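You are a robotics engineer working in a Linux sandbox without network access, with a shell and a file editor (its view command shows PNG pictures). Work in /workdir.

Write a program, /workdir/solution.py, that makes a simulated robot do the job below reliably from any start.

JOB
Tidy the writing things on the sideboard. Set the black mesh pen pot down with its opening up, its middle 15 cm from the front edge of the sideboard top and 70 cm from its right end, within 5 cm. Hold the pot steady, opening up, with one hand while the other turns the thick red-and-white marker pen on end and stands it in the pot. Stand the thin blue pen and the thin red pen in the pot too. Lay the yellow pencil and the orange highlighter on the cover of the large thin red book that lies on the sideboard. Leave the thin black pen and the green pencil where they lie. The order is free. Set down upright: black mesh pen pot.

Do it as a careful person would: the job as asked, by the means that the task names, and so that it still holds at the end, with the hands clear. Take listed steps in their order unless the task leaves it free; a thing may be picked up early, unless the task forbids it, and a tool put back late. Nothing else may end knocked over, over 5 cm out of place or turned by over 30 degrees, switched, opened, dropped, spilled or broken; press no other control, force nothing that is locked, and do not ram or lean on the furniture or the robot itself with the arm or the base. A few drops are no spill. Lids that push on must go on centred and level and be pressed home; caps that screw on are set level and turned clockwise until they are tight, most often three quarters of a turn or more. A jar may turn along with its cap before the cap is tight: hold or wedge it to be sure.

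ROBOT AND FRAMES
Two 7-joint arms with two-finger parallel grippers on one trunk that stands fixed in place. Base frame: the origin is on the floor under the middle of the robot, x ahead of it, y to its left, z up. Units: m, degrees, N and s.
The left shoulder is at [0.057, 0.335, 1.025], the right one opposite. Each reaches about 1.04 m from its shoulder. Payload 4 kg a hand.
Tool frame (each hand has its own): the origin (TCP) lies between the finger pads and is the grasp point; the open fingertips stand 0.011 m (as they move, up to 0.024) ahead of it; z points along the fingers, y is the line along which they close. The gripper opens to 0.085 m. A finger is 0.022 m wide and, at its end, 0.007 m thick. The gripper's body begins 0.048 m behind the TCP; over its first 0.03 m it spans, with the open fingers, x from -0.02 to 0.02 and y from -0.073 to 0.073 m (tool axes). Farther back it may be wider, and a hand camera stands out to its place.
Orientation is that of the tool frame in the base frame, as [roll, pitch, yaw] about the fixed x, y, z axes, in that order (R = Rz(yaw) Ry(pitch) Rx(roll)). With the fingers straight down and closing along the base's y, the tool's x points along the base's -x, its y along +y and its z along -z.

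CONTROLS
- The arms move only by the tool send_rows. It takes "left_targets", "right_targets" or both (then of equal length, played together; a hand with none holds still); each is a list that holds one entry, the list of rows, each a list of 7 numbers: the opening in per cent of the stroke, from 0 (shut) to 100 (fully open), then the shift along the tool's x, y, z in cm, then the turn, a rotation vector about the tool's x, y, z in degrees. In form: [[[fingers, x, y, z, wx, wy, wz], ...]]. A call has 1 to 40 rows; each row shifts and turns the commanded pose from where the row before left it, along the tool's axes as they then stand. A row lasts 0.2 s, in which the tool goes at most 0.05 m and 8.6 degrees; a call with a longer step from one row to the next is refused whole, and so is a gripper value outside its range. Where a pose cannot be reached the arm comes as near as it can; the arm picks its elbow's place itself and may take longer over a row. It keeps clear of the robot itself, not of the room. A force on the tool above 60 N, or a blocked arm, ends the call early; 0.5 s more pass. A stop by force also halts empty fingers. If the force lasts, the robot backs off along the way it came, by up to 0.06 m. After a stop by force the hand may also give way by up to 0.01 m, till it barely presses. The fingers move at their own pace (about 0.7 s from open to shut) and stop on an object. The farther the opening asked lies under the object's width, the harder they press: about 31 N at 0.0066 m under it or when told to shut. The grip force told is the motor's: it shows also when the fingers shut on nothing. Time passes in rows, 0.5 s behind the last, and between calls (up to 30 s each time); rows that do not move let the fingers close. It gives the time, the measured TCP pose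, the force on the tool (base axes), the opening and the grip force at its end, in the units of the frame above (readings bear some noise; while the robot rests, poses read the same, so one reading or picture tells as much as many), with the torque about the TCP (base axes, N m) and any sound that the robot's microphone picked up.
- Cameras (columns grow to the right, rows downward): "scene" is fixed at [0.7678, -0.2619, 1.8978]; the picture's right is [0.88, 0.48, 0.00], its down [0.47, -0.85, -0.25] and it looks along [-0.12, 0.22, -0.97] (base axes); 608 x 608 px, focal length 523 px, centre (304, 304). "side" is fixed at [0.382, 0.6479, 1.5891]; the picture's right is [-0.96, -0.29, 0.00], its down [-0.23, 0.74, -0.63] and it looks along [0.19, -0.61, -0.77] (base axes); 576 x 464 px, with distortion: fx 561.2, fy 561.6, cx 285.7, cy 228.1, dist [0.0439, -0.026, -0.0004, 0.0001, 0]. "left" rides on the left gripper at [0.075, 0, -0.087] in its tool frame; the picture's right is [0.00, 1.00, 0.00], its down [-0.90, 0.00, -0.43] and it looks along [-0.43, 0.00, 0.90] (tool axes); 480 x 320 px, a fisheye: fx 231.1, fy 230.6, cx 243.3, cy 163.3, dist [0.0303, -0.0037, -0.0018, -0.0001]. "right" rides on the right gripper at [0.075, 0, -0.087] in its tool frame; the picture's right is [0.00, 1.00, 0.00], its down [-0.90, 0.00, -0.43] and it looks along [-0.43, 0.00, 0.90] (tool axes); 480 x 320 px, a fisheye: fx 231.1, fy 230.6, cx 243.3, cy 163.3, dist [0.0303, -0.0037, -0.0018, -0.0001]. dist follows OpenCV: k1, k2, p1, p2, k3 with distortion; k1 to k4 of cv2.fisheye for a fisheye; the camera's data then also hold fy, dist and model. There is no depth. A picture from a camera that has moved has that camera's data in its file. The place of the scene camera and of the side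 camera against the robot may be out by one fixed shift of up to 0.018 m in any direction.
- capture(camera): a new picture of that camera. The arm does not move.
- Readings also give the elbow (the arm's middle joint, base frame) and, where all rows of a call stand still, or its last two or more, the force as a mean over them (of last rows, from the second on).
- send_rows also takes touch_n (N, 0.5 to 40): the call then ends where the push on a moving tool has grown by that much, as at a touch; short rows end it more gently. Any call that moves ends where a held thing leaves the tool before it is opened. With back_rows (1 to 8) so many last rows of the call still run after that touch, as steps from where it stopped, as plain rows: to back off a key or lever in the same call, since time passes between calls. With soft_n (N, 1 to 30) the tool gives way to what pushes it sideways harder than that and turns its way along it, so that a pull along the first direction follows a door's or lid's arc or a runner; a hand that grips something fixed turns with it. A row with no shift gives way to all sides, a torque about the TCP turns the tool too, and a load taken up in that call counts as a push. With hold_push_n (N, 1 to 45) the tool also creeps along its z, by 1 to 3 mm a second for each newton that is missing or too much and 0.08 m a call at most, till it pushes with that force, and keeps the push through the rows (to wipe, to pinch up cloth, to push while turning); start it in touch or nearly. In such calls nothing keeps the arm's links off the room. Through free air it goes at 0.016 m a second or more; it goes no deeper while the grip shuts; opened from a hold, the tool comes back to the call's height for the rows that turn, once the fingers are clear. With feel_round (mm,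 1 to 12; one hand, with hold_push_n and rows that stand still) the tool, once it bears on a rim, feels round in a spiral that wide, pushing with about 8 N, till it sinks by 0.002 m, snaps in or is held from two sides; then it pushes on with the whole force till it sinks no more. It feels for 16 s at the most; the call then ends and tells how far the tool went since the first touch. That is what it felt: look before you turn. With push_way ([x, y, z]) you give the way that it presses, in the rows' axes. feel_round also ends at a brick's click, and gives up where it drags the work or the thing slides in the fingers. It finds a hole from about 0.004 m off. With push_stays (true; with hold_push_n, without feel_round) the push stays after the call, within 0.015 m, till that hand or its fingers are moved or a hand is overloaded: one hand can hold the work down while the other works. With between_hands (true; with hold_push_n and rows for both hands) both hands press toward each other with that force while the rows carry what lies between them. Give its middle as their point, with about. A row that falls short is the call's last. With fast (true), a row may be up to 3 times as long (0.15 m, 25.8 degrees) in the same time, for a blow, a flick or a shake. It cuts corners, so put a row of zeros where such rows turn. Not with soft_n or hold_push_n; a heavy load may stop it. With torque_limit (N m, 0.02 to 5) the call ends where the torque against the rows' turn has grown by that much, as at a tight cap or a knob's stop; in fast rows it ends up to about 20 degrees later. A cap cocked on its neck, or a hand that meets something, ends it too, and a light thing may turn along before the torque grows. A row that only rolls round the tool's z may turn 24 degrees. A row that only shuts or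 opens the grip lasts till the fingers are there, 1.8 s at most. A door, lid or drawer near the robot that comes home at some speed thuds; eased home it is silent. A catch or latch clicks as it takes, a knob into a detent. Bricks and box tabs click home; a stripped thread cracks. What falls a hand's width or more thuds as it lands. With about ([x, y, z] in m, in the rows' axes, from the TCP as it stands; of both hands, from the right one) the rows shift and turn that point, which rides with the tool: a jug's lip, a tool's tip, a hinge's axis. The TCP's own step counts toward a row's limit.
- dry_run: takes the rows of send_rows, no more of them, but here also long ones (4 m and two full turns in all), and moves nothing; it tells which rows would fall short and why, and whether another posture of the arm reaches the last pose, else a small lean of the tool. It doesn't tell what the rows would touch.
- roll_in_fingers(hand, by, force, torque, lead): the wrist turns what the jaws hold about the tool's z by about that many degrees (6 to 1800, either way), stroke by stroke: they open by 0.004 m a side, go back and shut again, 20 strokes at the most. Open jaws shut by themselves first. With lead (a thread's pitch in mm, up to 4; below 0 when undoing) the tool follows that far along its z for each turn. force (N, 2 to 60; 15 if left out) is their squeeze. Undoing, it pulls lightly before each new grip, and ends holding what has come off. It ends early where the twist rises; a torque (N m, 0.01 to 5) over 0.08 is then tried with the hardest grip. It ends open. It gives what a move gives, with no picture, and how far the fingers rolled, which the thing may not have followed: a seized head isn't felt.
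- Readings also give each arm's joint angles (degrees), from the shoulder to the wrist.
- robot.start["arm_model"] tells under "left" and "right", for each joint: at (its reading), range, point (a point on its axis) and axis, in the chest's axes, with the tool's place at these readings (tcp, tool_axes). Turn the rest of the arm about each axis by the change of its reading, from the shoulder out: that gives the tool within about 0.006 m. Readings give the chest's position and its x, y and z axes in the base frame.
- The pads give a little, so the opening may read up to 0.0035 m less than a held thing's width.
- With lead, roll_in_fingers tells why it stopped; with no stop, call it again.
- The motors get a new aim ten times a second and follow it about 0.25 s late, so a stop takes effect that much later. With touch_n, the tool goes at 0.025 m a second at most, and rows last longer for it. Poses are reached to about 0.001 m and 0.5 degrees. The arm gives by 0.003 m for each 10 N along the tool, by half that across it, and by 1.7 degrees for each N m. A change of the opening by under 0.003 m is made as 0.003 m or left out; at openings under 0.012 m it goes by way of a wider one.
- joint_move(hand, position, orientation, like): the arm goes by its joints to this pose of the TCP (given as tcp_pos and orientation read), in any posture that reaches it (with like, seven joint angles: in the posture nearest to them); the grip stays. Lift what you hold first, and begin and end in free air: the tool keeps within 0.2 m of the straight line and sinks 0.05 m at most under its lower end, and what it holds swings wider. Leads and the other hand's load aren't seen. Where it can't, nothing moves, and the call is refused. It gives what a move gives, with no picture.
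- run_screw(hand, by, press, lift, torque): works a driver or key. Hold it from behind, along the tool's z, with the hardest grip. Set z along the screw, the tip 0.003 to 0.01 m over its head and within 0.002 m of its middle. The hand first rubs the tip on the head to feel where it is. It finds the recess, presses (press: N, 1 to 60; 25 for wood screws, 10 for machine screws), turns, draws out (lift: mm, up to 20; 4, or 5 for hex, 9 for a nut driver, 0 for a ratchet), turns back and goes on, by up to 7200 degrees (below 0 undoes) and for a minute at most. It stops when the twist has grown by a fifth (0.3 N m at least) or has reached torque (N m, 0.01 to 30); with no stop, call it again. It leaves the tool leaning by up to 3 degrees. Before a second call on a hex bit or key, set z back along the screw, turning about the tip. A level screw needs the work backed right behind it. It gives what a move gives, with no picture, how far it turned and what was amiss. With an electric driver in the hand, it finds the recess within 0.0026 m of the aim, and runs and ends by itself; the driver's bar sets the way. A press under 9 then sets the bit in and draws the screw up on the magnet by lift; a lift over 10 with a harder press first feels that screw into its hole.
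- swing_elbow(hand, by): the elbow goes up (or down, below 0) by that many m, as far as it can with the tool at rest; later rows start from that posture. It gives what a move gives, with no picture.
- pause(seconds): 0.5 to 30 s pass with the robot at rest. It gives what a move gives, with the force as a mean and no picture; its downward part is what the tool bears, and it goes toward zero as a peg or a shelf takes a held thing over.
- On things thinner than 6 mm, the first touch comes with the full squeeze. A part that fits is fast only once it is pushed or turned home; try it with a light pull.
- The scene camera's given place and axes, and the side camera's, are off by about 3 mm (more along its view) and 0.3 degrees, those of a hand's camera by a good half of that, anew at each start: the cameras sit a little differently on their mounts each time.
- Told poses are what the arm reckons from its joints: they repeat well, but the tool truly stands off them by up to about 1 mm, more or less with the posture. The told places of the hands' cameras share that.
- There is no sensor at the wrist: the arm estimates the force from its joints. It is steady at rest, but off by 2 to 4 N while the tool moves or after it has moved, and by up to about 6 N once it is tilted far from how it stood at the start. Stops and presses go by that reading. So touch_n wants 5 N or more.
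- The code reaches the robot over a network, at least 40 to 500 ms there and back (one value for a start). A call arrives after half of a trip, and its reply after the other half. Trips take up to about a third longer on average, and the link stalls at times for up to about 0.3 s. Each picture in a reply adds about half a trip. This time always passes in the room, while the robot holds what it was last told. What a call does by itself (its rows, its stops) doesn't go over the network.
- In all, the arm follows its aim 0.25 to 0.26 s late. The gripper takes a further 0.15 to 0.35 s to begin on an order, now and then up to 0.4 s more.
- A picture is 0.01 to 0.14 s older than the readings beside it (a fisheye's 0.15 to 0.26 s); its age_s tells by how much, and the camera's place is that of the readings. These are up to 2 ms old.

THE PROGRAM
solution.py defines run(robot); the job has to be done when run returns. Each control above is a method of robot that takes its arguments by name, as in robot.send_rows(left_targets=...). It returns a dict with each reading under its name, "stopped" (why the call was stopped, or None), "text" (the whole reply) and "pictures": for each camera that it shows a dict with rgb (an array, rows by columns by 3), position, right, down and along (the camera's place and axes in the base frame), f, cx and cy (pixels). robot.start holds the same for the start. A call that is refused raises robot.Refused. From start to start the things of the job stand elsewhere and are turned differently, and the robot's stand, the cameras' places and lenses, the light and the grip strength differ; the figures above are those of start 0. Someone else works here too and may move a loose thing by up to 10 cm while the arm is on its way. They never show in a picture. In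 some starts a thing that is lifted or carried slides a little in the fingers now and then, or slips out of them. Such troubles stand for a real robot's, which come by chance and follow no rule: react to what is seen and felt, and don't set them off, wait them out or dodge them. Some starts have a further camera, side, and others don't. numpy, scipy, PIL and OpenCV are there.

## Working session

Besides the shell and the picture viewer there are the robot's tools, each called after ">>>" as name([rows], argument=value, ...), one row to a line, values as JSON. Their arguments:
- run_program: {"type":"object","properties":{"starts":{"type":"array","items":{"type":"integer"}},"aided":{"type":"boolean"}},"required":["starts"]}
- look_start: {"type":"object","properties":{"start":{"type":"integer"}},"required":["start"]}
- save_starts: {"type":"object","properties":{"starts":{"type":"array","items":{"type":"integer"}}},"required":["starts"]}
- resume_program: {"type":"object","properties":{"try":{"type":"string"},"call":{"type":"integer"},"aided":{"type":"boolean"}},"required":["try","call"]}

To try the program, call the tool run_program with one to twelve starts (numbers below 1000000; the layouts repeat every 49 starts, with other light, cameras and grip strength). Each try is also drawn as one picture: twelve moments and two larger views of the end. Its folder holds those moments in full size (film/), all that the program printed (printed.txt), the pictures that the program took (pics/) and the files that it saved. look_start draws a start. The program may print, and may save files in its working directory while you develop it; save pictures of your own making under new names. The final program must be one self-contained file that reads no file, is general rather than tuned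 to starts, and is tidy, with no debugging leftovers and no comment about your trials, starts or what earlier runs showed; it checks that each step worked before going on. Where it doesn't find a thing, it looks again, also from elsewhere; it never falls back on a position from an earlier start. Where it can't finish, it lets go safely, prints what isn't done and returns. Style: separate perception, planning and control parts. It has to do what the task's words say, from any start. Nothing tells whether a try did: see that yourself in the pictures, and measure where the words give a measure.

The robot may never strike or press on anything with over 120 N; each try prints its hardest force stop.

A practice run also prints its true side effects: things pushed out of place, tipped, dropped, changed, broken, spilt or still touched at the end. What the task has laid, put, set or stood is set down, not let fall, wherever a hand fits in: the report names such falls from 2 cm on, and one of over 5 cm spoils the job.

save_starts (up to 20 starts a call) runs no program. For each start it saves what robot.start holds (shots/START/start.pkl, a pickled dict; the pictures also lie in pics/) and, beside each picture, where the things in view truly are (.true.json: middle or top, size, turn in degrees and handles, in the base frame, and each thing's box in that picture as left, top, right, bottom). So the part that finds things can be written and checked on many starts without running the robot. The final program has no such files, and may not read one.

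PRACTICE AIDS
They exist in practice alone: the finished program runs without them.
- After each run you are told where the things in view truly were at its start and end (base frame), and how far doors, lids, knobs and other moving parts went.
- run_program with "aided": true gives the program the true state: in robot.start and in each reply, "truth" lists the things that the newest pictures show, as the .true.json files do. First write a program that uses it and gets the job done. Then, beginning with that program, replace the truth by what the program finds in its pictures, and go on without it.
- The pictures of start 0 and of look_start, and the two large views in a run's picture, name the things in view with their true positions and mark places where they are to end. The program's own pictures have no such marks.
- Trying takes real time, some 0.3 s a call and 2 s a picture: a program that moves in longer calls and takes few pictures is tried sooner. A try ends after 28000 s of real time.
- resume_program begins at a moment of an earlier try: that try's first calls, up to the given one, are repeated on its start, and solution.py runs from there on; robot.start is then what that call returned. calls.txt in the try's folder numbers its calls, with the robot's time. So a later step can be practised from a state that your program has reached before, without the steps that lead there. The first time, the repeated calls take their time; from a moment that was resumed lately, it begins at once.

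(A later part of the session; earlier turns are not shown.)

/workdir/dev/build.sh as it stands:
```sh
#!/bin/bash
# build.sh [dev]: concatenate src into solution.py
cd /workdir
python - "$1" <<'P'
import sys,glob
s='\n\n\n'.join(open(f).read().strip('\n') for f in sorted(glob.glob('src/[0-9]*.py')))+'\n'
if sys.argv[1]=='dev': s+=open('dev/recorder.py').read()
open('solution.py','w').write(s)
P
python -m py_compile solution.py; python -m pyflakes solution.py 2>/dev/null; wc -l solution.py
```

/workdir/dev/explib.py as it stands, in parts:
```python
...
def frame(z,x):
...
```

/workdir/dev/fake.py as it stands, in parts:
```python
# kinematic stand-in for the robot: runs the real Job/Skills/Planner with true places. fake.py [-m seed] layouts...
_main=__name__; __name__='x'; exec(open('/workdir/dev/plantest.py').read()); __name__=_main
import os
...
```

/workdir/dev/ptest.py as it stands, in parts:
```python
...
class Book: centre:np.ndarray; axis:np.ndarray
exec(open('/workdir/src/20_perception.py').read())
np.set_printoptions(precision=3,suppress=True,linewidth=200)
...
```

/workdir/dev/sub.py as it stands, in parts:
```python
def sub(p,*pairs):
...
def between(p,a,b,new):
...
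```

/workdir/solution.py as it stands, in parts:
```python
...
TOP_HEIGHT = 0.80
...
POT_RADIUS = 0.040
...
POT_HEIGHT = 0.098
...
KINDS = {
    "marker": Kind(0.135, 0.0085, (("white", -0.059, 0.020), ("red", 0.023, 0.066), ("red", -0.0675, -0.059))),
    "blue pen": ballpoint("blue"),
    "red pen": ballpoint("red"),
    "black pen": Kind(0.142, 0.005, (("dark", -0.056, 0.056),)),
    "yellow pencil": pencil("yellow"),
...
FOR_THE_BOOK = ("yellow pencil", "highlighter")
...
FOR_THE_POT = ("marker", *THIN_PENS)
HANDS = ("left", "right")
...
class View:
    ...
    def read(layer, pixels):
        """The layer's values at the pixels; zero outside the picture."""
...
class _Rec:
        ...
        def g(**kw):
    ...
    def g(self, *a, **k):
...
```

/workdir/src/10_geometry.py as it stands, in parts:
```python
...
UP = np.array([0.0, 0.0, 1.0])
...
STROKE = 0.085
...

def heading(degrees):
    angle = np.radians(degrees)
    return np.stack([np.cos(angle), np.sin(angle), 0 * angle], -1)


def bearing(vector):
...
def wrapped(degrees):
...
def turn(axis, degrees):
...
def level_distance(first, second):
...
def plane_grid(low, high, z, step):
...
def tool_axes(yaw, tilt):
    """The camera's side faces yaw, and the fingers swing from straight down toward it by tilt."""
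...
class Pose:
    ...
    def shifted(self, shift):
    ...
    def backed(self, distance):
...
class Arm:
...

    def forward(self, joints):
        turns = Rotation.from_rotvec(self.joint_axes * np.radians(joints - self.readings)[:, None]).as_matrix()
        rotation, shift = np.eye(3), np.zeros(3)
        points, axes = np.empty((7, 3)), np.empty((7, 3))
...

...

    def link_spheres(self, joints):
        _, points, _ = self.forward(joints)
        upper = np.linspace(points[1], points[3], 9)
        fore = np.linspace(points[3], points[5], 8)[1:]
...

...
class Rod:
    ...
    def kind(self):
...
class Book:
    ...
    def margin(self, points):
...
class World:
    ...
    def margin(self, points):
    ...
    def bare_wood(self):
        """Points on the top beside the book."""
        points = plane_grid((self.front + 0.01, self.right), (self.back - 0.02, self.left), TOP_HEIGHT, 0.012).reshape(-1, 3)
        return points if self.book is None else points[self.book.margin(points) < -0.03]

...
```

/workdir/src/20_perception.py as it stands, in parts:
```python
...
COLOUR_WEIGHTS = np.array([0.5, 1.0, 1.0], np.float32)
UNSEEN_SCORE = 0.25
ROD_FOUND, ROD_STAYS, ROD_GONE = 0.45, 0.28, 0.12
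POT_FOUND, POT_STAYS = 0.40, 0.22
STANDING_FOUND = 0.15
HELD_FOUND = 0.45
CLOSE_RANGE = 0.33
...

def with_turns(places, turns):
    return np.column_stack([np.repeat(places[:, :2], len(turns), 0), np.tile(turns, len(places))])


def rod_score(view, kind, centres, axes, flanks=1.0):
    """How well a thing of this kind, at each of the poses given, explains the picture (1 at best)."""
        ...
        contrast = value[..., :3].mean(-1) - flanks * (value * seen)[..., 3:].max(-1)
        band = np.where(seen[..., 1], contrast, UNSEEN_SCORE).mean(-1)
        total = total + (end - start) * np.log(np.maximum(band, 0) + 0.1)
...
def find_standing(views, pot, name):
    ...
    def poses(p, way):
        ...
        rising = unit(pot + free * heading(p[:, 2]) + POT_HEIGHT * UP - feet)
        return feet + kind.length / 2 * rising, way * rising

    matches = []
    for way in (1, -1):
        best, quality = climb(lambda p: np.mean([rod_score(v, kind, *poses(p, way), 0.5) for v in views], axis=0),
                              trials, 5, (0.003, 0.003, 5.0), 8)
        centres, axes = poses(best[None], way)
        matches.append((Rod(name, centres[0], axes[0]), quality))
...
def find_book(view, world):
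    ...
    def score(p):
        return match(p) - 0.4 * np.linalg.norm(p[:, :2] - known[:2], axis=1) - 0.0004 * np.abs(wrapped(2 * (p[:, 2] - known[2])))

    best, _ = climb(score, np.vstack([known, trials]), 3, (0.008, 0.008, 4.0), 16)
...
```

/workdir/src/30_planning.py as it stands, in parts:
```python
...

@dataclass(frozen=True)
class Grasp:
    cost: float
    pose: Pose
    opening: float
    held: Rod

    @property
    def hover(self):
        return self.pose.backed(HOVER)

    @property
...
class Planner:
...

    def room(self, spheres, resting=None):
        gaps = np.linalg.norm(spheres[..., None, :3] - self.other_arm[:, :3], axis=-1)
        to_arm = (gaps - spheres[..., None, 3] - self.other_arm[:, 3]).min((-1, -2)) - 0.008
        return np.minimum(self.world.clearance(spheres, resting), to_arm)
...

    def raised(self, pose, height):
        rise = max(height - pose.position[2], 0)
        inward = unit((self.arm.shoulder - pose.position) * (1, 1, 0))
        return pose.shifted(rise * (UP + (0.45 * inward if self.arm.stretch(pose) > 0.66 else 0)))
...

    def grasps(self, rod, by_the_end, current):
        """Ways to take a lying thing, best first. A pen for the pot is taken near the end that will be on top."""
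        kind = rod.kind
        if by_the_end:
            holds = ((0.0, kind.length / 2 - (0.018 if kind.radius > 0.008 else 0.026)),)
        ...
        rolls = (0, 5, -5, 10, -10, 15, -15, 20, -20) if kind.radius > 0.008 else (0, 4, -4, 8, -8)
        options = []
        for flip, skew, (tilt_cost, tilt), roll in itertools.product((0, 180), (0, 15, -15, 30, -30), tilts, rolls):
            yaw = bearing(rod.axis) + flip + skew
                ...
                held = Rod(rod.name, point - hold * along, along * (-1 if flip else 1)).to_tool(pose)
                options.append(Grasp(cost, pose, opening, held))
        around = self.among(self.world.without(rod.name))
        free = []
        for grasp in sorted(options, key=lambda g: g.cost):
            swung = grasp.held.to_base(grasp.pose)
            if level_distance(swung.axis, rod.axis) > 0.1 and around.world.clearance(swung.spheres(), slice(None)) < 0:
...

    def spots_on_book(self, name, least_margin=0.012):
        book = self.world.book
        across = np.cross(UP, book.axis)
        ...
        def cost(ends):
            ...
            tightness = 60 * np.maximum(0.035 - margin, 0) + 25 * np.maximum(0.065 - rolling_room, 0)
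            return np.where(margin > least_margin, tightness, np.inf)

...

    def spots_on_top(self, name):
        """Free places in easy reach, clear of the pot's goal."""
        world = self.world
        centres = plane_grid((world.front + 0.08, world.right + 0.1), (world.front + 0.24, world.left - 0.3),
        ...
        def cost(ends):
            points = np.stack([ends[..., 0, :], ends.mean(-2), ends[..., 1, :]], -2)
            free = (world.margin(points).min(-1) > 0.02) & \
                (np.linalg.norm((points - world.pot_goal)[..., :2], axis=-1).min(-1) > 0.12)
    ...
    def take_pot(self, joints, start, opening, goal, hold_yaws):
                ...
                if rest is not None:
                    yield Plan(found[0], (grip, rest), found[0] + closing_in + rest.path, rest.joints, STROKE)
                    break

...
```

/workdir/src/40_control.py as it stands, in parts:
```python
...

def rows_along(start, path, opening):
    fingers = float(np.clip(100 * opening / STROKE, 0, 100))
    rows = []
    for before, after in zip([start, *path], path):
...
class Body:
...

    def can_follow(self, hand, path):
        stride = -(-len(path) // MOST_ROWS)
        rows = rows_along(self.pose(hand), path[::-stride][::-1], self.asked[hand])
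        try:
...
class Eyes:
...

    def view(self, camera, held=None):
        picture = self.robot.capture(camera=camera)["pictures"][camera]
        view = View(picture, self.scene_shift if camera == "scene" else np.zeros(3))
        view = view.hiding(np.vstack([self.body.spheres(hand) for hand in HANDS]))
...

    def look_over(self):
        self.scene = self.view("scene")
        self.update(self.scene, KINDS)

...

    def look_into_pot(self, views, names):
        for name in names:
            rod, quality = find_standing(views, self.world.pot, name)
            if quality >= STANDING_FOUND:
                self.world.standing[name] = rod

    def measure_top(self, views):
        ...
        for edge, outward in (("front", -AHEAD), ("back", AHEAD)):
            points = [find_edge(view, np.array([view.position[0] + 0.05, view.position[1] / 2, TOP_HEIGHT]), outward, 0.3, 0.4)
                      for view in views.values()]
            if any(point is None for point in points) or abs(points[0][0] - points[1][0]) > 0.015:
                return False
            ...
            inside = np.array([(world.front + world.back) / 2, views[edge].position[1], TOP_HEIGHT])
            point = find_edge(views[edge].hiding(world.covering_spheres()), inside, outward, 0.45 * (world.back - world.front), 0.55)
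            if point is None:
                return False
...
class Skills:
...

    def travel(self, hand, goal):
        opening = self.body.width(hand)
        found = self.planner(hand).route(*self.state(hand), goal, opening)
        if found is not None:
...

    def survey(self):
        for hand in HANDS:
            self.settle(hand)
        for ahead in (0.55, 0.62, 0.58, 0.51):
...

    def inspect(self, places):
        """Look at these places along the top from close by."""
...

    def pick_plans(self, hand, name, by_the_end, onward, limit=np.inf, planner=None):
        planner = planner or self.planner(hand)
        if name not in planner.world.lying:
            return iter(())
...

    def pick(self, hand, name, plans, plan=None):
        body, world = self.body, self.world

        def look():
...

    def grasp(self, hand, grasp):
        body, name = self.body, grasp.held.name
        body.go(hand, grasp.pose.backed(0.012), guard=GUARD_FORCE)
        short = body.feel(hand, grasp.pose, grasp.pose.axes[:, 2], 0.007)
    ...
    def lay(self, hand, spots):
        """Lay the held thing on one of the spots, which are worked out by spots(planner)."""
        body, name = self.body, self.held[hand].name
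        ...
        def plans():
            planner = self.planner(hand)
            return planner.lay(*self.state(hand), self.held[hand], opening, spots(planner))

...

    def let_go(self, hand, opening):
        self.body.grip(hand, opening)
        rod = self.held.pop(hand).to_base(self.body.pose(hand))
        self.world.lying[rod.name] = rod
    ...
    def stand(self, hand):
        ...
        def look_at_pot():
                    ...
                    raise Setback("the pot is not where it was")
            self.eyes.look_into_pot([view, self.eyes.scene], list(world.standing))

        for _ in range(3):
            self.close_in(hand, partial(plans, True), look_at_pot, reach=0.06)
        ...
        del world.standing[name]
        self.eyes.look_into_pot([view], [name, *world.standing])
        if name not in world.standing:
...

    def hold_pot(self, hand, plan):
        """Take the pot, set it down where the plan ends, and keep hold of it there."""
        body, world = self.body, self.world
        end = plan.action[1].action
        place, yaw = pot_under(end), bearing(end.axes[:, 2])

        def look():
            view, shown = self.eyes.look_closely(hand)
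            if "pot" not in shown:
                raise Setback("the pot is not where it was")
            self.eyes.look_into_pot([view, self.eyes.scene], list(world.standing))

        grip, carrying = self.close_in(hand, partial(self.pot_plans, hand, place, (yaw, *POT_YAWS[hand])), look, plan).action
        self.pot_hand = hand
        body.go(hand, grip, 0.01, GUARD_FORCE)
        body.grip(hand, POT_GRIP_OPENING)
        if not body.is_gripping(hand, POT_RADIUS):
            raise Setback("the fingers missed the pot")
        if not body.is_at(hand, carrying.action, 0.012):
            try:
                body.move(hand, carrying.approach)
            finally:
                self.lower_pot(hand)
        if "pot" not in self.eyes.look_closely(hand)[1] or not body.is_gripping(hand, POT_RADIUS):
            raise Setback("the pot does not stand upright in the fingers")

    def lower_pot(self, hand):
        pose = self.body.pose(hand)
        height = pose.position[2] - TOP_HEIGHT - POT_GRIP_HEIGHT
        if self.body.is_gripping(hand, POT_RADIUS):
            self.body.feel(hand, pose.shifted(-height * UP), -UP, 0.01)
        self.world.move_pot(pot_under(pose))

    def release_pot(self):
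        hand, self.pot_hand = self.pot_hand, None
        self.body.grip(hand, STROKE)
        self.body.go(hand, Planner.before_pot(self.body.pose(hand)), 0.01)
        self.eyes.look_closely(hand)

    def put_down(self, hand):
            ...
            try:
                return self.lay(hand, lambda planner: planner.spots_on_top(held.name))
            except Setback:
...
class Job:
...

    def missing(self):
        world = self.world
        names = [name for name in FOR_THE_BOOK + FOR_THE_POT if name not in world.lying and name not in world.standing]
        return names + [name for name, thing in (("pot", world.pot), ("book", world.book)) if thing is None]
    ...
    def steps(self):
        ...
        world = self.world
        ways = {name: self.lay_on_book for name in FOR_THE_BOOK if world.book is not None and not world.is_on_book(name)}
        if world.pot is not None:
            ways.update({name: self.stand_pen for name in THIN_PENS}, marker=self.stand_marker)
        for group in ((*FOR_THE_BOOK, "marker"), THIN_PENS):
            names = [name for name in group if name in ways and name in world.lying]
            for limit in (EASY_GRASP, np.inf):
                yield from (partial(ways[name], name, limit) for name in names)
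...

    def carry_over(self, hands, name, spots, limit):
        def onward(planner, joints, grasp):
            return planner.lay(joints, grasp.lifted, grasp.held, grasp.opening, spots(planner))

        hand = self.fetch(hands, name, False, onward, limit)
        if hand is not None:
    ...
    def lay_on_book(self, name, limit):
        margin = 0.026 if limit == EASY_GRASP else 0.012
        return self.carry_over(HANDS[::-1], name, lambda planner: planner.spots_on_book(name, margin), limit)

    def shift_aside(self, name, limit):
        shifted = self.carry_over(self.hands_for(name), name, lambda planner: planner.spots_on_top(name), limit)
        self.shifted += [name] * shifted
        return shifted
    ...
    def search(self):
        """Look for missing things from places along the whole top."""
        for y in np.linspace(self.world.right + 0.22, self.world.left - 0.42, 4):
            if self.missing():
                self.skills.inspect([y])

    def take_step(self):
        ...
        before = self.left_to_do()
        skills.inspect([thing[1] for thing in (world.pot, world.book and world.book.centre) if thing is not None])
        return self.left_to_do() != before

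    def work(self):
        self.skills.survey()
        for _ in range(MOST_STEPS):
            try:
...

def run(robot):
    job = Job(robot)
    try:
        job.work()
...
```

```bash
cd /workdir && cat dev/sub.py && cat > /tmp/e1.py <<'Q'
import sys; sys.path.insert(0,'/workdir/dev')
from sub import sub, between
P='/workdir/src/20_perception.py'; L='/workdir/src/30_planning.py'; C='/workdir/src/40_control.py'; G='/workdir/src/10_geometry.py'
sub(P,'STANDING_FOUND = 0.15\n','STANDING_FOUND, STANDING_STAYS = 0.30, 0.15\n',
 'UNSEEN_SCORE = 0.25\n','UNSEEN_SCORE = 0.25\n',
 'def rod_score(view, kind, centres, axes, flanks=1.0):','def rod_score(view, kind, centres, axes, flanks=1.0, unseen=UNSEEN_SCORE):',
 'np.where(seen[..., 1], contrast, UNSEEN_SCORE)','np.where(seen[..., 1], contrast, unseen)',
 '''        best, quality = climb(lambda p: np.mean([rod_score(v, kind, *poses(p, way), 0.5) for v in views], axis=0),
                              trials, 5, (0.003, 0.003, 5.0), 8)
''','''        best, quality = climb(partial(score, way=way), trials, 5, (0.003, 0.003, 5.0), 8)
''',
 '''        return feet + kind.length / 2 * rising, way * rising

''','''        return feet + kind.length / 2 * rising, way * rising

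    def score(p, way):
        return np.mean([rod_score(view, kind, *poses(p, way), flanks=0.5, unseen=0.0) for view in views], axis=0)

''',
 '''        return match(p) - 0.4 * np.linalg.norm(p[:, :2] - known[:2], axis=1) - 0.0004 * np.abs(wrapped(2 * (p[:, 2] - known[2])))
''','''        shift, twist = np.linalg.norm(p[:, :2] - known[:2], axis=1), np.abs(wrapped(2 * (p[:, 2] - known[2]))) / 2
        return match(p) - 0.4 * shift - 0.0008 * twist
''')
sub(G,'''        points = plane_grid((self.front + 0.01, self.right), (self.back - 0.02, self.left), TOP_HEIGHT, 0.012).reshape(-1, 3)
''','''        grid = plane_grid((self.front + 0.01, self.right), (self.back - 0.02, self.left), TOP_HEIGHT, 0.012)
        points = grid.reshape(-1, 3)
''')
sub(L,'''    def spots_on_book(self, name, least_margin=0.012):
''','''    def spots_on_book(self, name, spare=0.0):
        """Places on the cover, and the cost of laying a thing with given ends there; spare widens the border."""
''','margin > least_margin,','margin > 0.012 + spare,',
'''    def spots_on_top(self, name):
        """Free places in easy reach, clear of the pot's goal."""
''','''    def spots_on_top(self, name, spare=0.0):
        """The same for the bare top: places in easy reach, clear of the pot's goal."""
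''','world.margin(points).min(-1) > 0.02)','world.margin(points).min(-1) > 0.02 + spare)')
sub(C,'''    def look_into_pot(self, views, names):
        for name in names:
            rod, quality = find_standing(views, self.world.pot, name)
            if quality >= STANDING_FOUND:
                self.world.standing[name] = rod
''','''    def look_into_pot(self, views, expected=(), sought=()):
        """Update what stands in the pot, and add the pens expected or sought there that the views show."""
        standing = self.world.standing
        for name in FOR_THE_POT:
            if name == "red pen" and "marker" in standing:
                # The marker's cap would pass for the red pen.
                views = [view.hiding(standing["marker"].spheres(30) * (1, 1, 1, 1.3)) for view in views]
            likely = name in standing or name in expected
            if likely or name in sought:
                rod, quality = find_standing(views, self.world.pot, name)
                if quality >= (STANDING_STAYS if likely else STANDING_FOUND):
                    standing[name] = rod
''',
'''            points = [find_edge(view, np.array([view.position[0] + 0.05, view.position[1] / 2, TOP_HEIGHT]), outward, 0.3, 0.4)
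                      for view in views.values()]
''','''            insides = [np.array([view.position[0] + 0.05, view.position[1] / 2, TOP_HEIGHT]) for view in views.values()]
            points = [find_edge(view, inside, outward, 0.3, 0.4) for view, inside in zip(views.values(), insides)]
''',
'''            point = find_edge(views[edge].hiding(world.covering_spheres()), inside, outward, 0.45 * (world.back - world.front), 0.55)
''','''            view = views[edge].hiding(world.covering_spheres())
            point = find_edge(view, inside, outward, 0.45 * (world.back - world.front), 0.55)
''',
'''self.eyes.look_into_pot([view, self.eyes.scene], list(world.standing))

        for _ in range(3):''','''self.eyes.look_into_pot([view, self.eyes.scene])

        for _ in range(3):''',
'self.eyes.look_into_pot([view], [name, *world.standing])','self.eyes.look_into_pot([view], expected=[name])',
'''        """Lay the held thing on one of the spots, which are worked out by spots(planner)."""''','''        """Lay the held thing on one of the spots, which are worked out by spots(planner, name)."""''',
'self.held[hand], opening, spots(planner))','self.held[hand], opening, spots(planner, name))',
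'return self.lay(hand, lambda planner: planner.spots_on_top(held.name))','return self.lay(hand, Planner.spots_on_top)',
'''        def onward(planner, joints, grasp):
            return planner.lay(joints, grasp.lifted, grasp.held, grasp.opening, spots(planner))
''','''        def onward(planner, joints, grasp):
            roomy_spots = spots(planner, name, 0.014 if limit == EASY_GRASP else 0.002)
            return planner.lay(joints, grasp.lifted, grasp.held, grasp.opening, roomy_spots)
''',
'''        margin = 0.026 if limit == EASY_GRASP else 0.012
        return self.carry_over(HANDS[::-1], name, lambda planner: planner.spots_on_book(name, margin), limit)
''','''        return self.carry_over(HANDS[::-1], name, Planner.spots_on_book, limit)
''',
'name, lambda planner: planner.spots_on_top(name), limit)','name, Planner.spots_on_top, limit)',
'''        """Look for missing things from places along the whole top."""
        for y in np.linspace(self.world.right + 0.22, self.world.left - 0.42, 4):
            if self.missing():
                self.skills.inspect([y])
''','''        """Look for missing things from places along the whole top, and last in the pot."""
        world = self.world
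        for y in np.linspace(world.right + 0.22, world.left - 0.42, 4):
            if self.missing():
                self.skills.inspect(y)
        if self.missing() and world.pot is not None:
            self.skills.inspect(world.pot[1], self.missing())
''',
'''        skills.inspect([thing[1] for thing in (world.pot, world.book and world.book.centre) if thing is not None])
''','''        if world.pot is not None:
            skills.inspect(world.pot[1])
        if world.book is not None:
            skills.inspect(world.book.centre[1])
''')
between(C,'    def inspect(self, places):','    def pick_plans(','''    def inspect(self, y, sought=()):
        """Look from close by at the stretch of the top around y, and into the pot if it stands there."""
        world = self.world
        hand = "left" if y > 0 else "right"
        if self.travel(hand, Pose(np.array([world.front + 0.12, y, 1.0]), tool_axes(0, 25))):
            view = self.eyes.view(hand)
            self.eyes.update(view, KINDS)
            if world.pot is not None and view.is_close(world.pot + POT_HEIGHT * UP):
                self.eyes.look_into_pot([view], sought=[name for name in sought if name not in world.lying])
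        self.go_home(hand)

''')
between(C,'    def hold_pot(self, hand, plan):','    def lower_pot(','''    def hold_pot(self, hand, plan):
        """Take the pot, set it down where the plan ends, and keep hold of it there."""
        body, world = self.body, self.world
        end = plan.action[1].action
        plans = partial(self.pot_plans, hand, pot_under(end), (bearing(end.axes[:, 2]), *POT_YAWS[hand]))

        def look():
            view, shown = self.eyes.look_closely(hand)
            if "pot" not in shown:
                raise Setback("the pot is not where it was")
            self.eyes.look_into_pot([view, self.eyes.scene])

        grip, carrying = self.close_in(hand, plans, look, plan).action
        body.go(hand, grip.backed(0.05), 0.01, GUARD_FORCE)
        if "pot" not in self.eyes.look_closely(hand)[1] or level_distance(world.pot, pot_under(grip)) > 0.008:
            body.go(hand, Planner.before_pot(grip), 0.01)
            raise Setback("the pot is not where it was")
        self.grip_pot(hand, grip)
        if not body.is_at(hand, carrying.action, 0.012):
            try:
                body.move(hand, carrying.approach)
            finally:
                self.lower_pot(hand)
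        if "pot" not in self.eyes.look_closely(hand)[1] or not body.is_gripping(hand, POT_RADIUS):
            raise Setback("the pot does not stand upright in the fingers")
        slid = body.pose(hand).position[2] - grip.position[2]
        if slid > 0.008:
            body.grip(hand, STROKE)
            self.grip_pot(hand, body.pose(hand).shifted(-slid * UP))

    def grip_pot(self, hand, grip):
        self.pot_hand = hand
        self.body.go(hand, grip, 0.01, GUARD_FORCE)
        self.body.grip(hand, POT_GRIP_OPENING)
        if not self.body.is_gripping(hand, POT_RADIUS):
            raise Setback("the fingers missed the pot")

''')
Q
python /tmp/e1.py && dev/build.sh && awk 'length>120{print FILENAME": "FNR": "length}' solution.py; python -m pyflakes solution.py; python -m pycodestyle --max-line-length=120 solution.py | head; cat dev/fake.py | head -150
```

```text
def sub(p,*pairs):
    p='/workdir/src/'+p; s=open(p).read()
    for a,b in zip(pairs[::2],pairs[1::2]):
        assert s.count(a)==1,(p,s.count(a),a)
        s=s.replace(a,b)
    open(p,'w').write(s)
def between(p,a,b,new):
    p='/workdir/src/'+p; s=open(p).read()
    assert s.count(a)==1,(s.count(a),a)
    i=s.index(a); j=len(s) if b is None else s.index(b,i)
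    open(p,'w').write(s[:i]+new+s[j:])
# kinematic stand-in for the robot: runs the real Job/Skills/Planner with true places. fake.py [-m seed] layouts...
_main=__name__; __name__='x'; exec(open('/workdir/dev/plantest.py').read()); __name__=_main
import os
if os.environ.get('PATCH'): exec(os.environ['PATCH'])
class Sim:
    def __init__(s,layout,rng=None):
        s.w,s.start=make(layout); s.log=[]; s.rng=rng; s.carry={}; s.spare=99; s.j2=99; s.wall=9; s.moved=set(); s.resets=0
    def disturb(s,name):
        if s.rng is None or name in s.moved or s.rng.random()>0.4: s.moved.add(name); return
        s.moved.add(name); w=s.w
        for _ in range(200):
            d=heading(s.rng.uniform(0,360))*s.rng.uniform(0.04,0.1)
            if name=='pot':
                f=w.pot+d
                if w.margin(f)>0.05 and w.book.margin(f)<-0.07 and all(r.distance(f)>0.05 for r in w.lying.values()): w.move_pot(f); s.log.append('*pot'); return
            else:
                r=w.lying[name]; r=Rod(name,r.centre+d,heading(bearing(r.axis)+s.rng.uniform(-15,15))); P=r.points(15)
                if w.margin(P).min()>0.005 and w.book.margin(P).max()<-0.02 and np.linalg.norm((P-w.pot)[:,:2],axis=1).min()>0.055 and all(o.distance(P).min()>0.012 for n,o in w.lying.items() if n!=name) and cKDTree(w.plant).query(P[:,:2])[0].min()>0.0:
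                    w.lying[name]=r; s.log.append('*'+name[:3]); return
class FakeBody(Body):
    def __init__(s,sim):
        super().__init__(sim); s.sim=sim; s.readings=dict(s.readings); s.q={h:np.array(s.readings[h+'_joint angles']) for h in HANDS}; s.wd={h:STROKE for h in HANDS}
    def pose(s,h): return s.arms[h].forward(s.q[h])[0]
    def joints(s,h): return s.q[h]
    def width(s,h): return s.wd[h]
    def can_follow(s,h,path): return True
    def send(s,h,path,force=None):
        for r in rows_along(s.pose(h),path,0): assert np.linalg.norm(r[1:4])<=5 and np.linalg.norm(r[4:])<=8.6,r
        sim=s.sim; w=sim.w; arm=s.arms[h]
        for p in path:
            q=arm.follow(s.q[h],[p],1)
            if q is None: sim.log.append('SHORT'); break
            s.q[h]=q=q[0]; sim.spare=min(sim.spare,np.minimum(q-arm.limits[:,0],arm.limits[:,1]-q)[[0,1,2,4,5,6]].min()); sim.j2=min(sim.j2,q[1])
            sp=arm.link_spheres(q); sim.wall=min(sim.wall,(w.left-sp[:,1]-sp[:,3]).min())
        P=s.pose(h); a=s.asked[h]; c=sim.carry.get(h)
        if isinstance(c,Rod) and a>0:
            r=sim.carry.pop(h).to_base(P)
            if abs(r.axis[2])>0.7:
                up=r.axis*np.sign(r.axis[2]); foot=r.centre-up*r.kind.length/2; d=unit(w.pot+0.098*UP+heading(bearing(up))*(0.0365-r.kind.radius)-foot)
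                w.standing[r.name]=Rod(r.name,foot+d*r.kind.length/2,d)
            else: w.lying[r.name]=r
        elif c=='pot':
            w.move_pot(pot_under(P))
            if a>0.08: del sim.carry[h]
        elif c is None and a==0:
            n=min(w.lying,key=lambda n:w.lying[n].distance(P.position)); r=w.lying.pop(n).to_tool(P); sim.carry[h]=r
        elif c is None and a==POT_GRIP_OPENING: sim.carry[h]='pot'
        c=sim.carry.get(h); s.wd[h]=a if c is None else 0.078 if c=='pot' else 2*c.kind.radius
    def feel(s,h,pose,direction,beyond): s.send(h,leg(s.pose(h),pose)); return 0.0
    def swing(s,h,pose,like):
        if abs(s.q[h][4])>100 and s.q[h][5]<0 or s.q[h][1]<-15: s.sim.log.append('flip')
        q0=np.array(like,float); arm=s.arms[h]; s.sim.resets+=1
        s.q[h]=arm.follow(q0,leg(arm.forward(q0)[0],pose),1)[-1]; return True
class FakeEyes(Eyes):
    def __init__(s,sim,body): s.sim=sim; s.body=body; s.world=World(0,0,0,0); s.scene=None; s.sync()
    def sync(s):
        for k,v in vars(s.sim.w).items(): setattr(s.world,k,dict(v) if isinstance(v,dict) else v)
        return {'pot',*s.world.lying}
    def look_over(s): s.sync()
    def look_closely(s,h,held=None):
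        P=s.body.pose(h).position
        if held is None and h not in s.sim.carry:
            for n,r in list(s.sim.w.lying.items()):
                if n in FOR_THE_BOOK+FOR_THE_POT and r.distance(P)<0.06 and s.sim.w.book.margin(r.centre)<0 and n==s.sim.target: s.sim.disturb(n)
            if s.sim.target=='pot': s.sim.disturb('pot')
        return None,s.sync()
    def look_into_pot(s,*a,**k): s.sync()
def find_held(view,tool,held): return held,1.0
class FakeSkills(Skills):
    def __init__(s,sim):
        s.sim=sim; s.body=FakeBody(sim); s.eyes=FakeEyes(sim,s.body); s.world=s.eyes.world; s.held={}; s.pot_hand=None; s.resting={}; sim.target=None
    def survey(s):
        for h in HANDS: s.settle(h)
        s.sim.log=[]; s.sim.resets=0; s.sim.spare=s.sim.j2=99
    def inspect(s,*a): pass
    def pick(s,h,name,*a): s.sim.target=name; super().pick(h,name,*a); s.sim.target=None
    def grasp(s,h,g): s.sim.log.append(f'{g.held.name[:3]}:{h[0]}{g.cost:.1f}'); super().grasp(h,g)
    def lay(s,h,spots):
        n=s.held[h].name; super().lay(h,spots); m=s.world.book.margin(s.world.lying[n].points(2)).min(); s.sim.log.append(f'm{m*1000:.0f}' if m>0 else 'ASIDE')
    def hold_pot(s,h,plan): s.sim.target='pot'; super().hold_pot(h,plan); s.sim.target=None; s.sim.log.append(f'pot:{h[0]}{bearing(s.body.pose(h).axes[:,2]):.0f}')
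    def travel(s,h,goal):
        ok=super().travel(h,goal)
        if not ok: s.sim.log.append('noroute')
        return ok
Skills=FakeSkills
if __name__=='__main__':
    args=sys.argv[1:]; seed=None
    if args[:1]==['-m']: seed=int(args[1]); args=args[2:]
    _p=print
    for L in [int(a) for a in args] or range(49):
        sim=Sim(L,None if seed is None else np.random.default_rng(seed*100+L)); t=time.process_time()
        print=lambda *a: sim.log.append('['+str(a[0])[:60]+']')
        run(sim); sim.log=[x for x in sim.log if 'are tidied' not in x]
        _p(f'{L:2d} {time.process_time()-t:3.0f}s sp{sim.spare:.0f} j2 {sim.j2:.0f} wall{sim.wall*100:.0f} rs{sim.resets}',' '.join(sim.log),flush=True)Traceback (most recent call last):
  File "/tmp/e1.py", line 4, in <module>
    sub(P,'STANDING_FOUND = 0.15\n','STANDING_FOUND, STANDING_STAYS = 0.30, 0.15\n',
    ~~~^^^^^^^^^^^^^^^^^^^^^^^^^^^^^^^^^^^^^^^^^^^^^^^^^^^^^^^^^^^^^^^^^^^^^^^^^^^^^
     'UNSEEN_SCORE = 0.25\n','UNSEEN_SCORE = 0.25\n',
     ^^^^^^^^^^^^^^^^^^^^^^^^^^^^^^^^^^^^^^^^^^^^^^^^
    ...<16 lines>...
            return match(p) - 0.4 * shift - 0.0008 * twist
            ^^^^^^^^^^^^^^^^^^^^^^^^^^^^^^^^^^^^^^^^^^^^^^
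    ''')
    ^^^^
  File "/workdir/dev/sub.py", line 2, in sub
    p='/workdir/src/'+p; s=open(p).read()
                           ~~~~^^^
FileNotFoundError: [Errno 2] No such file or directory: '/workdir/src//workdir/src/20_perception.py'
python3.13: No module named pyflakes
python3.13: No module named pycodestyle
```

```bash
cd /workdir && sed -i "s#'/workdir/src/\([0-9]\)#'\1#g" /tmp/e1.py && python /tmp/e1.py && dev/build.sh && awk 'length>120{print FILENAME": "FNR": "length}' solution.py; cat > dev/lint.py <<'Q'
import ast,re,collections
src=open('/workdir/solution.py').read(); t=ast.parse(src)
words=collections.Counter(re.findall(r'[A-Za-z_]\w*',src))
for n in ast.walk(t):
    if isinstance(n,(ast.FunctionDef,ast.ClassDef)) and words[n.name]<2 and not n.name.startswith('__'): print('unused def',n.name)
    if isinstance(n,ast.FunctionDef):
        names=collections.Counter(x.id for x in ast.walk(n) if isinstance(x,ast.Name) and isinstance(x.ctx,ast.Load))
        for a in n.args.args:
            if a.arg not in names and a.arg!='self': print('unused arg',n.name,a.arg)
        for x in ast.walk(n):
            if isinstance(x,ast.Name) and isinstance(x.ctx,ast.Store) and x.id not in names and x.id!='_': print('unused var',n.name,x.id)
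        if n.end_lineno-n.lineno>40: print('long',n.name,n.end_lineno-n.lineno)
for n in t.body:
    if isinstance(n,ast.Assign):
        for x in ast.walk(n.targets[0]):
            if isinstance(x,ast.Name) and words[x.id]<2: print('unused const',x.id)
    if isinstance(n,(ast.Import,ast.ImportFrom)):
        for a in n.names:
            if words[(a.asname or a.name)]<2: print('unused import',a.name)
print(len(src.splitlines()),'lines')
Q
python dev/lint.py; export OMP_NUM_THREADS=1; python dev/fake.py 0 5 27 44
```

```text
1859 solution.py
solution.py: 1735: 121
unused def run
long grasps 41
1859 lines
 0  24s sp7 j2 -7 wall16 rs2 yel:r0.0 m45 hig:r2.8 m49 pot:l-60 mar:r0.0 blu:l0.0 red:l0.0
 5  24s sp7 j2 -7 wall16 rs1 yel:r0.0 m45 hig:r0.2 m37 pot:l-60 mar:r0.0 blu:l0.0 red:l0.3
27  26s sp13 j2 -6 wall13 rs1 yel:r0.0 m36 pot:l-60 mar:r0.0 hig:l1.9 m28 blu:l0.3 red:l0.0
44  24s sp11 j2 -8 wall16 rs2 yel:r0.7 m44 hig:r0.0 m37 pot:l-75 mar:r0.0 blu:l0.0 red:l0.0
```

```bash
cd /workdir && sed -n 1735p solution.py && cat > /tmp/e2.py <<'Q'
import sys; sys.path.insert(0,'/workdir/dev')
from sub import sub, between
P='20_perception.py'; L='30_planning.py'; C='40_control.py'; G='10_geometry.py'
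sub(G,'''    def forward(self, joints):
''','''    def forward(self, joints):
        """The tool's pose at these joint angles, with a point on each joint's axis and that axis."""
''','''    def link_spheres(self, joints):
''','''    def link_spheres(self, joints):
        """The upper arm and the forearm as rows of (x, y, z, radius)."""
''','''def heading(degrees):
''','''def heading(degrees):
    """Level unit vectors with these bearings."""
''')
sub(P,'''def with_turns(places, turns):
''','''def with_turns(places, turns):
    """Rows of (x, y, turn) for each place with each turn."""
''')
sub(L,'''class Grasp:
''','''class Grasp:
    """A way to take a lying thing, and how that thing then sits in the tool frame."""
''','''@dataclass(frozen=True)
class Plan:
''','''@dataclass(frozen=True)
class PotMove:
    """Where to grip the pot, the path along which to carry it, and the pose at which it stands again."""
    grip: Pose
    carrying: list
    end: Pose


@dataclass(frozen=True)
class Plan:
''','''                    yield Plan(found[0], (grip, rest), found[0] + closing_in + rest.path, rest.joints, STROKE)
''','''                    move = PotMove(grip, rest.approach, rest.action)
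                    yield Plan(found[0], move, found[0] + closing_in + rest.path, rest.joints, STROKE)
''','''    def room(self, spheres, resting=None):
''','''    def room(self, spheres, resting=None):
        """The least room around the spheres of each row, to the world and to the other arm."""
''','''    def raised(self, pose, height):
''','''    def raised(self, pose, height):
        """The pose brought up to a height, and drawn in on the way if the arm is stretched far."""
''','''    def grasps(self, rod, by_the_end, current):
        """Ways to take a lying thing, best first. A pen for the pot is taken near the end that will be on top."""
        kind = rod.kind
''','''    def grasps_in_reach(self, rod, by_the_end, current):
        """Ways to take a lying thing by its middle, or near the end that will be on top in the pot."""
        kind = rod.kind
''','''        options = []
        for flip, skew,''','''        for flip, skew,''',
'''                options.append(Grasp(cost, pose, opening, held))
        around = self.among(self.world.without(rod.name))
        free = []
        for grasp in sorted(options, key=lambda g: g.cost):
''','''                yield Grasp(cost, pose, opening, held)

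    def grasps(self, rod, by_the_end, current):
        """The grasps that leave the other things alone, best first."""
        around = self.among(self.world.without(rod.name))
        free = []
        for grasp in sorted(self.grasps_in_reach(rod, by_the_end, current), key=lambda g: g.cost):
''')
sub(C,'''def rows_along(start, path, opening):
''','''def rows_along(start, path, opening):
    """A path of poses as the rows that send_rows takes."""
''','''    def can_follow(self, hand, path):
''','''    def can_follow(self, hand, path):
        """Whether a dry run of the path reaches all of its poses."""
''','''    def view(self, camera, held=None):
''','''    def view(self, camera, held=None):
        """A new view from a camera, past the arms and what that camera's hand holds."""
''','''    def look_over(self):
''','''    def look_over(self):
        """Update everything from the scene camera."""
''','''    def travel(self, hand, goal):
''','''    def travel(self, hand, goal):
        """Bring an empty hand to a pose; tells whether there was a way."""
''','''    def survey(self):
''','''    def survey(self):
        """Measure the sideboard with the hands' cameras, from other places if the first views do not do."""
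''','''    def pick_plans(self, hand, name, by_the_end, onward, limit=np.inf, planner=None):
''','''    def pick_plans(self, hand, name, by_the_end, onward, limit=np.inf, planner=None):
        """Plans to take a lying thing with a grasp that costs no more than the limit."""
''','''    def pick(self, hand, name, plans, plan=None):
''','''    def pick(self, hand, name, plans, plan=None):
        """Come down over a lying thing, make sure that it is still there, and take it."""
''','''    def grasp(self, hand, grasp):
''','''    def grasp(self, hand, grasp):
        """Feel for the surface beside the thing, shut the fingers just over it and lift."""
''','''    def let_go(self, hand, opening):
''','''    def let_go(self, hand, opening):
        """Release a thing that lies on its support, withdraw and see where it has come to rest."""
''','''        end = plan.action[1].action
''','''        end = plan.action.end
''','''        grip, carrying = self.close_in(hand, plans, look, plan).action
        body.go(hand, grip.backed(0.05), 0.01, GUARD_FORCE)
        if "pot" not in self.eyes.look_closely(hand)[1] or level_distance(world.pot, pot_under(grip)) > 0.008:
            body.go(hand, Planner.before_pot(grip), 0.01)
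            raise Setback("the pot is not where it was")
        self.grip_pot(hand, grip)
        if not body.is_at(hand, carrying.action, 0.012):
            try:
                body.move(hand, carrying.approach)
''','''        move = self.close_in(hand, plans, look, plan).action
        body.go(hand, move.grip.backed(0.05), 0.01, GUARD_FORCE)
        if "pot" not in self.eyes.look_closely(hand)[1] or level_distance(world.pot, pot_under(move.grip)) > 0.008:
            body.go(hand, Planner.before_pot(move.grip), 0.01)
            raise Setback("the pot is not where it was")
        self.grip_pot(hand, move.grip)
        if not body.is_at(hand, move.end, 0.012):
            try:
                body.move(hand, move.carrying)
''','''        slid = body.pose(hand).position[2] - grip.position[2]
        if slid > 0.008:
            body.grip(hand, STROKE)
            self.grip_pot(hand, body.pose(hand).shifted(-slid * UP))
''','''        slid_down = body.pose(hand).position[2] - move.end.position[2]
        if slid_down > 0.008:
            body.grip(hand, STROKE)
            self.grip_pot(hand, body.pose(hand).shifted(-slid_down * UP))
''','''    def lower_pot(self, hand):
''','''    def lower_pot(self, hand):
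        """Set the carried pot down, by touch, right under the hand."""
''','''    def carry_over(self, hands, name, spots, limit):
''','''    def carry_over(self, hands, name, spots, limit):
        """Take a lying thing and lay it on one of the spots."""
''','''    def shift_aside(self, name, limit):
''','''    def shift_aside(self, name, limit):
        """Move a thing to where it is easier to take."""
''','''    def missing(self):
''','''    def missing(self):
        """The things of the job whose place is not known."""
''','''        ways = {name: self.lay_on_book for name in FOR_THE_BOOK if world.book is not None and not world.is_on_book(name)}
''','''        ways = {}
        if world.book is not None:
            ways.update({name: self.lay_on_book for name in FOR_THE_BOOK if not world.is_on_book(name)})
''','''    def work(self):
''','''    def work(self):
        """Go on step by step. After a setback, the next step starts afresh from what is seen."""
''','''def run(robot):
''','''def run(robot):
    """Do the job, and print what is left undone."""
''')
Q
python /tmp/e2.py && dev/build.sh && awk 'length>120{print FILENAME": "FNR": "length}' solution.py; python dev/lint.py; export OMP_NUM_THREADS=1; python dev/fake.py -m 3 0 5 27 44; dev/build.sh dev
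```

```text
        ways = {name: self.lay_on_book for name in FOR_THE_BOOK if world.book is not None and not world.is_on_book(name)}
1895 solution.py
1895 lines
 0  24s sp7 j2 -7 wall16 rs2 yel:r0.0 m45 hig:r2.8 m49 *pot pot:l-60 mar:r0.0 blu:l0.0 red:l0.0
 5  28s sp7 j2 -9 wall17 rs2 yel:r0.0 m45 hig:r0.2 m37 pot:l-60 mar:r0.0 *blu blu:l0.5 *red red:l0.0
27  64s sp11 j2 -6 wall13 rs1 yel:r0.0 m36 *pot pot:l-60 mar:r0.0 *hig [Setback: the left hand has no way to go on] hig:l9.0 m23 *blu blu:l0.0 red:l0.0
44  34s sp11 j2 -8 wall10 rs1 yel:r0.7 m44 hig:r0.0 m37 pot:l-75 *mar mar:r0.0 *blu blu:l0.0 *red red:l0.0
1987 solution.py
```

>>> run_program(starts=[174,181,191,111,91], aided=true)

```text
start 174: the program ran to its end; ended at 398 s after 205 calls; force stops 0; side effects: none; picture: runs/015_start174/film.png
truly, at the start (base frame, m): pen pot middle [0.783, 0.227, 0.849], turned 37.0 degrees; sideboard top top [0.738, 0.07, 0.8], turned -90.0 degrees; marker pen middle [0.656, -0.029, 0.809], turned 13.0 degrees; pen middle [0.62, 0.363, 0.805], turned 0.0 degrees; pen middle [0.639, 0.27, 0.805], turned 98.0 degrees; pencil middle [0.605, -0.156, 0.804], turned -11.0 degrees; paperback middle [0.73, -0.35, 0.817], turned -63.0 degrees; highlighter middle [0.815, 0.103, 0.808], turned -39.0 degrees
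truly, at the end (base frame, m): pen pot middle [0.68, 0.071, 0.849], turned 42.0 degrees; sideboard top top [0.738, 0.07, 0.8], turned -90.0 degrees; marker pen middle [0.692, 0.08, 0.869], turned -123.0 degrees; pen middle [0.684, 0.062, 0.864], turned -3.0 degrees; pen middle [0.67, 0.063, 0.863], turned -83.0 degrees; pencil middle [0.716, -0.327, 0.826], turned -56.0 degrees; paperback middle [0.73, -0.35, 0.817], turned -59.0 degrees; highlighter middle [0.7, -0.39, 0.83], turned -53.0 degrees
truly, parts that move: top sideboard drawer slides from 0 (shut) to 308 (open) mm: 0 at the start, 0 to 0 on the way, 0 at the end
The writing things are tidied.
cpu 48 calls 205 goal [0.68  0.071] depth 0.418 len 1.397

start 181: the program ran to its end; ended at 493 s after 226 calls; force stops 0; side effects: none; picture: runs/015_start181/film.png
truly, at the start (base frame, m): pen pot middle [0.658, 0.18, 0.849], turned -90.0 degrees; sideboard top top [0.638, 0.07, 0.8], turned -90.0 degrees; marker pen middle [0.518, -0.04, 0.809], turned 0.0 degrees; pen middle [0.508, 0.35, 0.805], turned 0.0 degrees; pen middle [0.534, 0.297, 0.805], turned -7.0 degrees; pencil middle [0.517, -0.128, 0.804], turned -179.0 degrees; paperback middle [0.63, -0.35, 0.817], turned -63.0 degrees; highlighter middle [0.651, 0.002, 0.808], turned -177.0 degrees
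truly, at the end (base frame, m): pen pot middle [0.578, 0.07, 0.849], turned -109.0 degrees; sideboard top top [0.638, 0.07, 0.8], turned -90.0 degrees; marker pen middle [0.585, 0.063, 0.868], turned -51.0 degrees; pen middle [0.592, 0.074, 0.865], turned -53.0 degrees; pen middle [0.577, 0.044, 0.872], turned -40.0 degrees; pencil middle [0.631, -0.332, 0.826], turned 136.0 degrees; paperback middle [0.63, -0.35, 0.817], turned -62.0 degrees; highlighter middle [0.631, -0.409, 0.83], turned 168.0 degrees; paperback middle [0.63, -0.35, 0.806], turned 84.0 degrees
truly, parts that move: top sideboard drawer slides from 0 (shut) to 308 (open) mm: 0 at the start, 0 to 0 on the way, 0 at the end
Setback: the marker is not seen in the pot
The writing things are tidied.
cpu 100 calls 226 goal [0.579 0.066] depth 0.420 len 1.399

start 191: the program ran to its end; ended at 416 s after 242 calls; force stops 0; side effects: none; picture: runs/015_start191/film.png
truly, at the start (base frame, m): pen pot middle [0.67, 0.196, 0.849], turned -90.0 degrees; sideboard top top [0.638, 0.07, 0.8], turned -90.0 degrees; marker pen middle [0.53, -0.024, 0.809], turned 0.0 degrees; pen middle [0.52, 0.366, 0.805], turned 0.0 degrees; pen middle [0.55, 0.296, 0.805], turned 0.0 degrees; pencil middle [0.733, -0.084, 0.804], turned -80.0 degrees; paperback middle [0.63, -0.35, 0.817], turned -63.0 degrees; highlighter middle [0.61, -0.093, 0.808], turned -146.0 degrees; paperback middle [0.63, -0.35, 0.806], turned 76.0 degrees
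truly, at the end (base frame, m): pen pot middle [0.579, 0.064, 0.849], turned -105.0 degrees; sideboard top top [0.638, 0.07, 0.8], turned -90.0 degrees; marker pen middle [0.58, 0.082, 0.87], turned -114.0 degrees; pen middle [0.604, 0.071, 0.873], turned 73.0 degrees; pen middle [0.587, 0.066, 0.864], turned 60.0 degrees; pencil middle [0.659, -0.341, 0.826], turned -79.0 degrees; paperback middle [0.63, -0.35, 0.817], turned -61.0 degrees; highlighter middle [0.599, -0.336, 0.83], turned -105.0 degrees; paperback middle [0.63, -0.35, 0.806], turned -19.0 degrees
truly, parts that move: top sideboard drawer slides from 0 (shut) to 308 (open) mm: 0 at the start, 0 to 0 on the way, 0 at the end
Setback: the right hand has no way to go on
Setback: the left hand's aim does not settle
The writing things are tidied.
cpu 53 calls 242 goal [0.579 0.066] depth 0.420 len 1.400

start 111: the program ran to its end; ended at 311 s after 184 calls; force stops 0; side effects: none; picture: runs/015_start111/film.png
truly, at the start (base frame, m): pen pot middle [0.703, 0.18, 0.849], turned -90.0 degrees; sideboard top top [0.688, 0.07, 0.8], turned -90.0 degrees; marker pen middle [0.564, -0.032, 0.809], turned 148.0 degrees; pen middle [0.553, 0.35, 0.805], turned 0.0 degrees; pen middle [0.583, 0.28, 0.805], turned 0.0 degrees; pencil middle [0.698, -0.094, 0.804], turned 108.0 degrees; paperback middle [0.68, -0.35, 0.817], turned -63.0 degrees; highlighter middle [0.802, 0.135, 0.808], turned 61.0 degrees; paperback middle [0.68, -0.35, 0.806], turned 76.0 degrees
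truly, at the end (base frame, m): pen pot middle [0.633, 0.066, 0.849], turned -105.0 degrees; sideboard top top [0.688, 0.07, 0.8], turned -90.0 degrees; marker pen middle [0.647, 0.074, 0.869], turned -132.0 degrees; pen middle [0.63, 0.054, 0.864], turned -46.0 degrees; pen middle [0.623, 0.063, 0.865], turned -91.0 degrees; pencil middle [0.714, -0.349, 0.826], turned 108.0 degrees; paperback middle [0.68, -0.35, 0.817], turned -60.0 degrees; highlighter middle [0.65, -0.394, 0.83], turned 61.0 degrees
The writing things are tidied.
cpu 41 calls 184 goal [0.627 0.074] depth 0.417 len 1.393

start 91: the program ran to its end; ended at 395 s after 223 calls; force stops 0; side effects: none; picture: runs/015_start91/film.png
truly, at the start (base frame, m): pen pot middle [0.789, 0.164, 0.849], turned 8.0 degrees; sideboard top top [0.738, 0.02, 0.8], turned -90.0 degrees; marker pen middle [0.63, -0.09, 0.809], turned 0.0 degrees; pen middle [0.627, 0.326, 0.805], turned 24.0 degrees; pen middle [0.646, 0.261, 0.805], turned -7.0 degrees; pencil middle [0.622, -0.13, 0.804], turned -5.0 degrees; paperback middle [0.73, -0.4, 0.817], turned -63.0 degrees; highlighter middle [0.847, -0.096, 0.808], turned 90.0 degrees
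truly, at the end (base frame, m): pen pot middle [0.68, 0.014, 0.849], turned -20.0 degrees; sideboard top top [0.738, 0.02, 0.8], turned -90.0 degrees; marker pen middle [0.695, 0.021, 0.87], turned 53.0 degrees; pen middle [0.686, 0.004, 0.864], turned 2.0 degrees; pen middle [0.681, 0.016, 0.865], turned 158.0 degrees; pencil middle [0.722, -0.359, 0.826], turned -35.0 degrees; paperback middle [0.73, -0.4, 0.817], turned -60.0 degrees; highlighter middle [0.701, -0.424, 0.83], turned 105.0 degrees
truly, parts that move: top sideboard drawer slides from 0 (shut) to 308 (open) mm: 0 at the start, 0 to 0 on the way, 0 at the end; left sideboard door turns from 0 (shut) to 108 (open) degrees: 0 at the start, 0 to 0 on the way, 0 at the end
Setback: stopped in row 12 (right hand): the held thing left the tool; the commanded pose is now the measured one
The writing things are tidied.
cpu 46 calls 223 goal [0.679 0.014] depth 0.417 len 1.406
```

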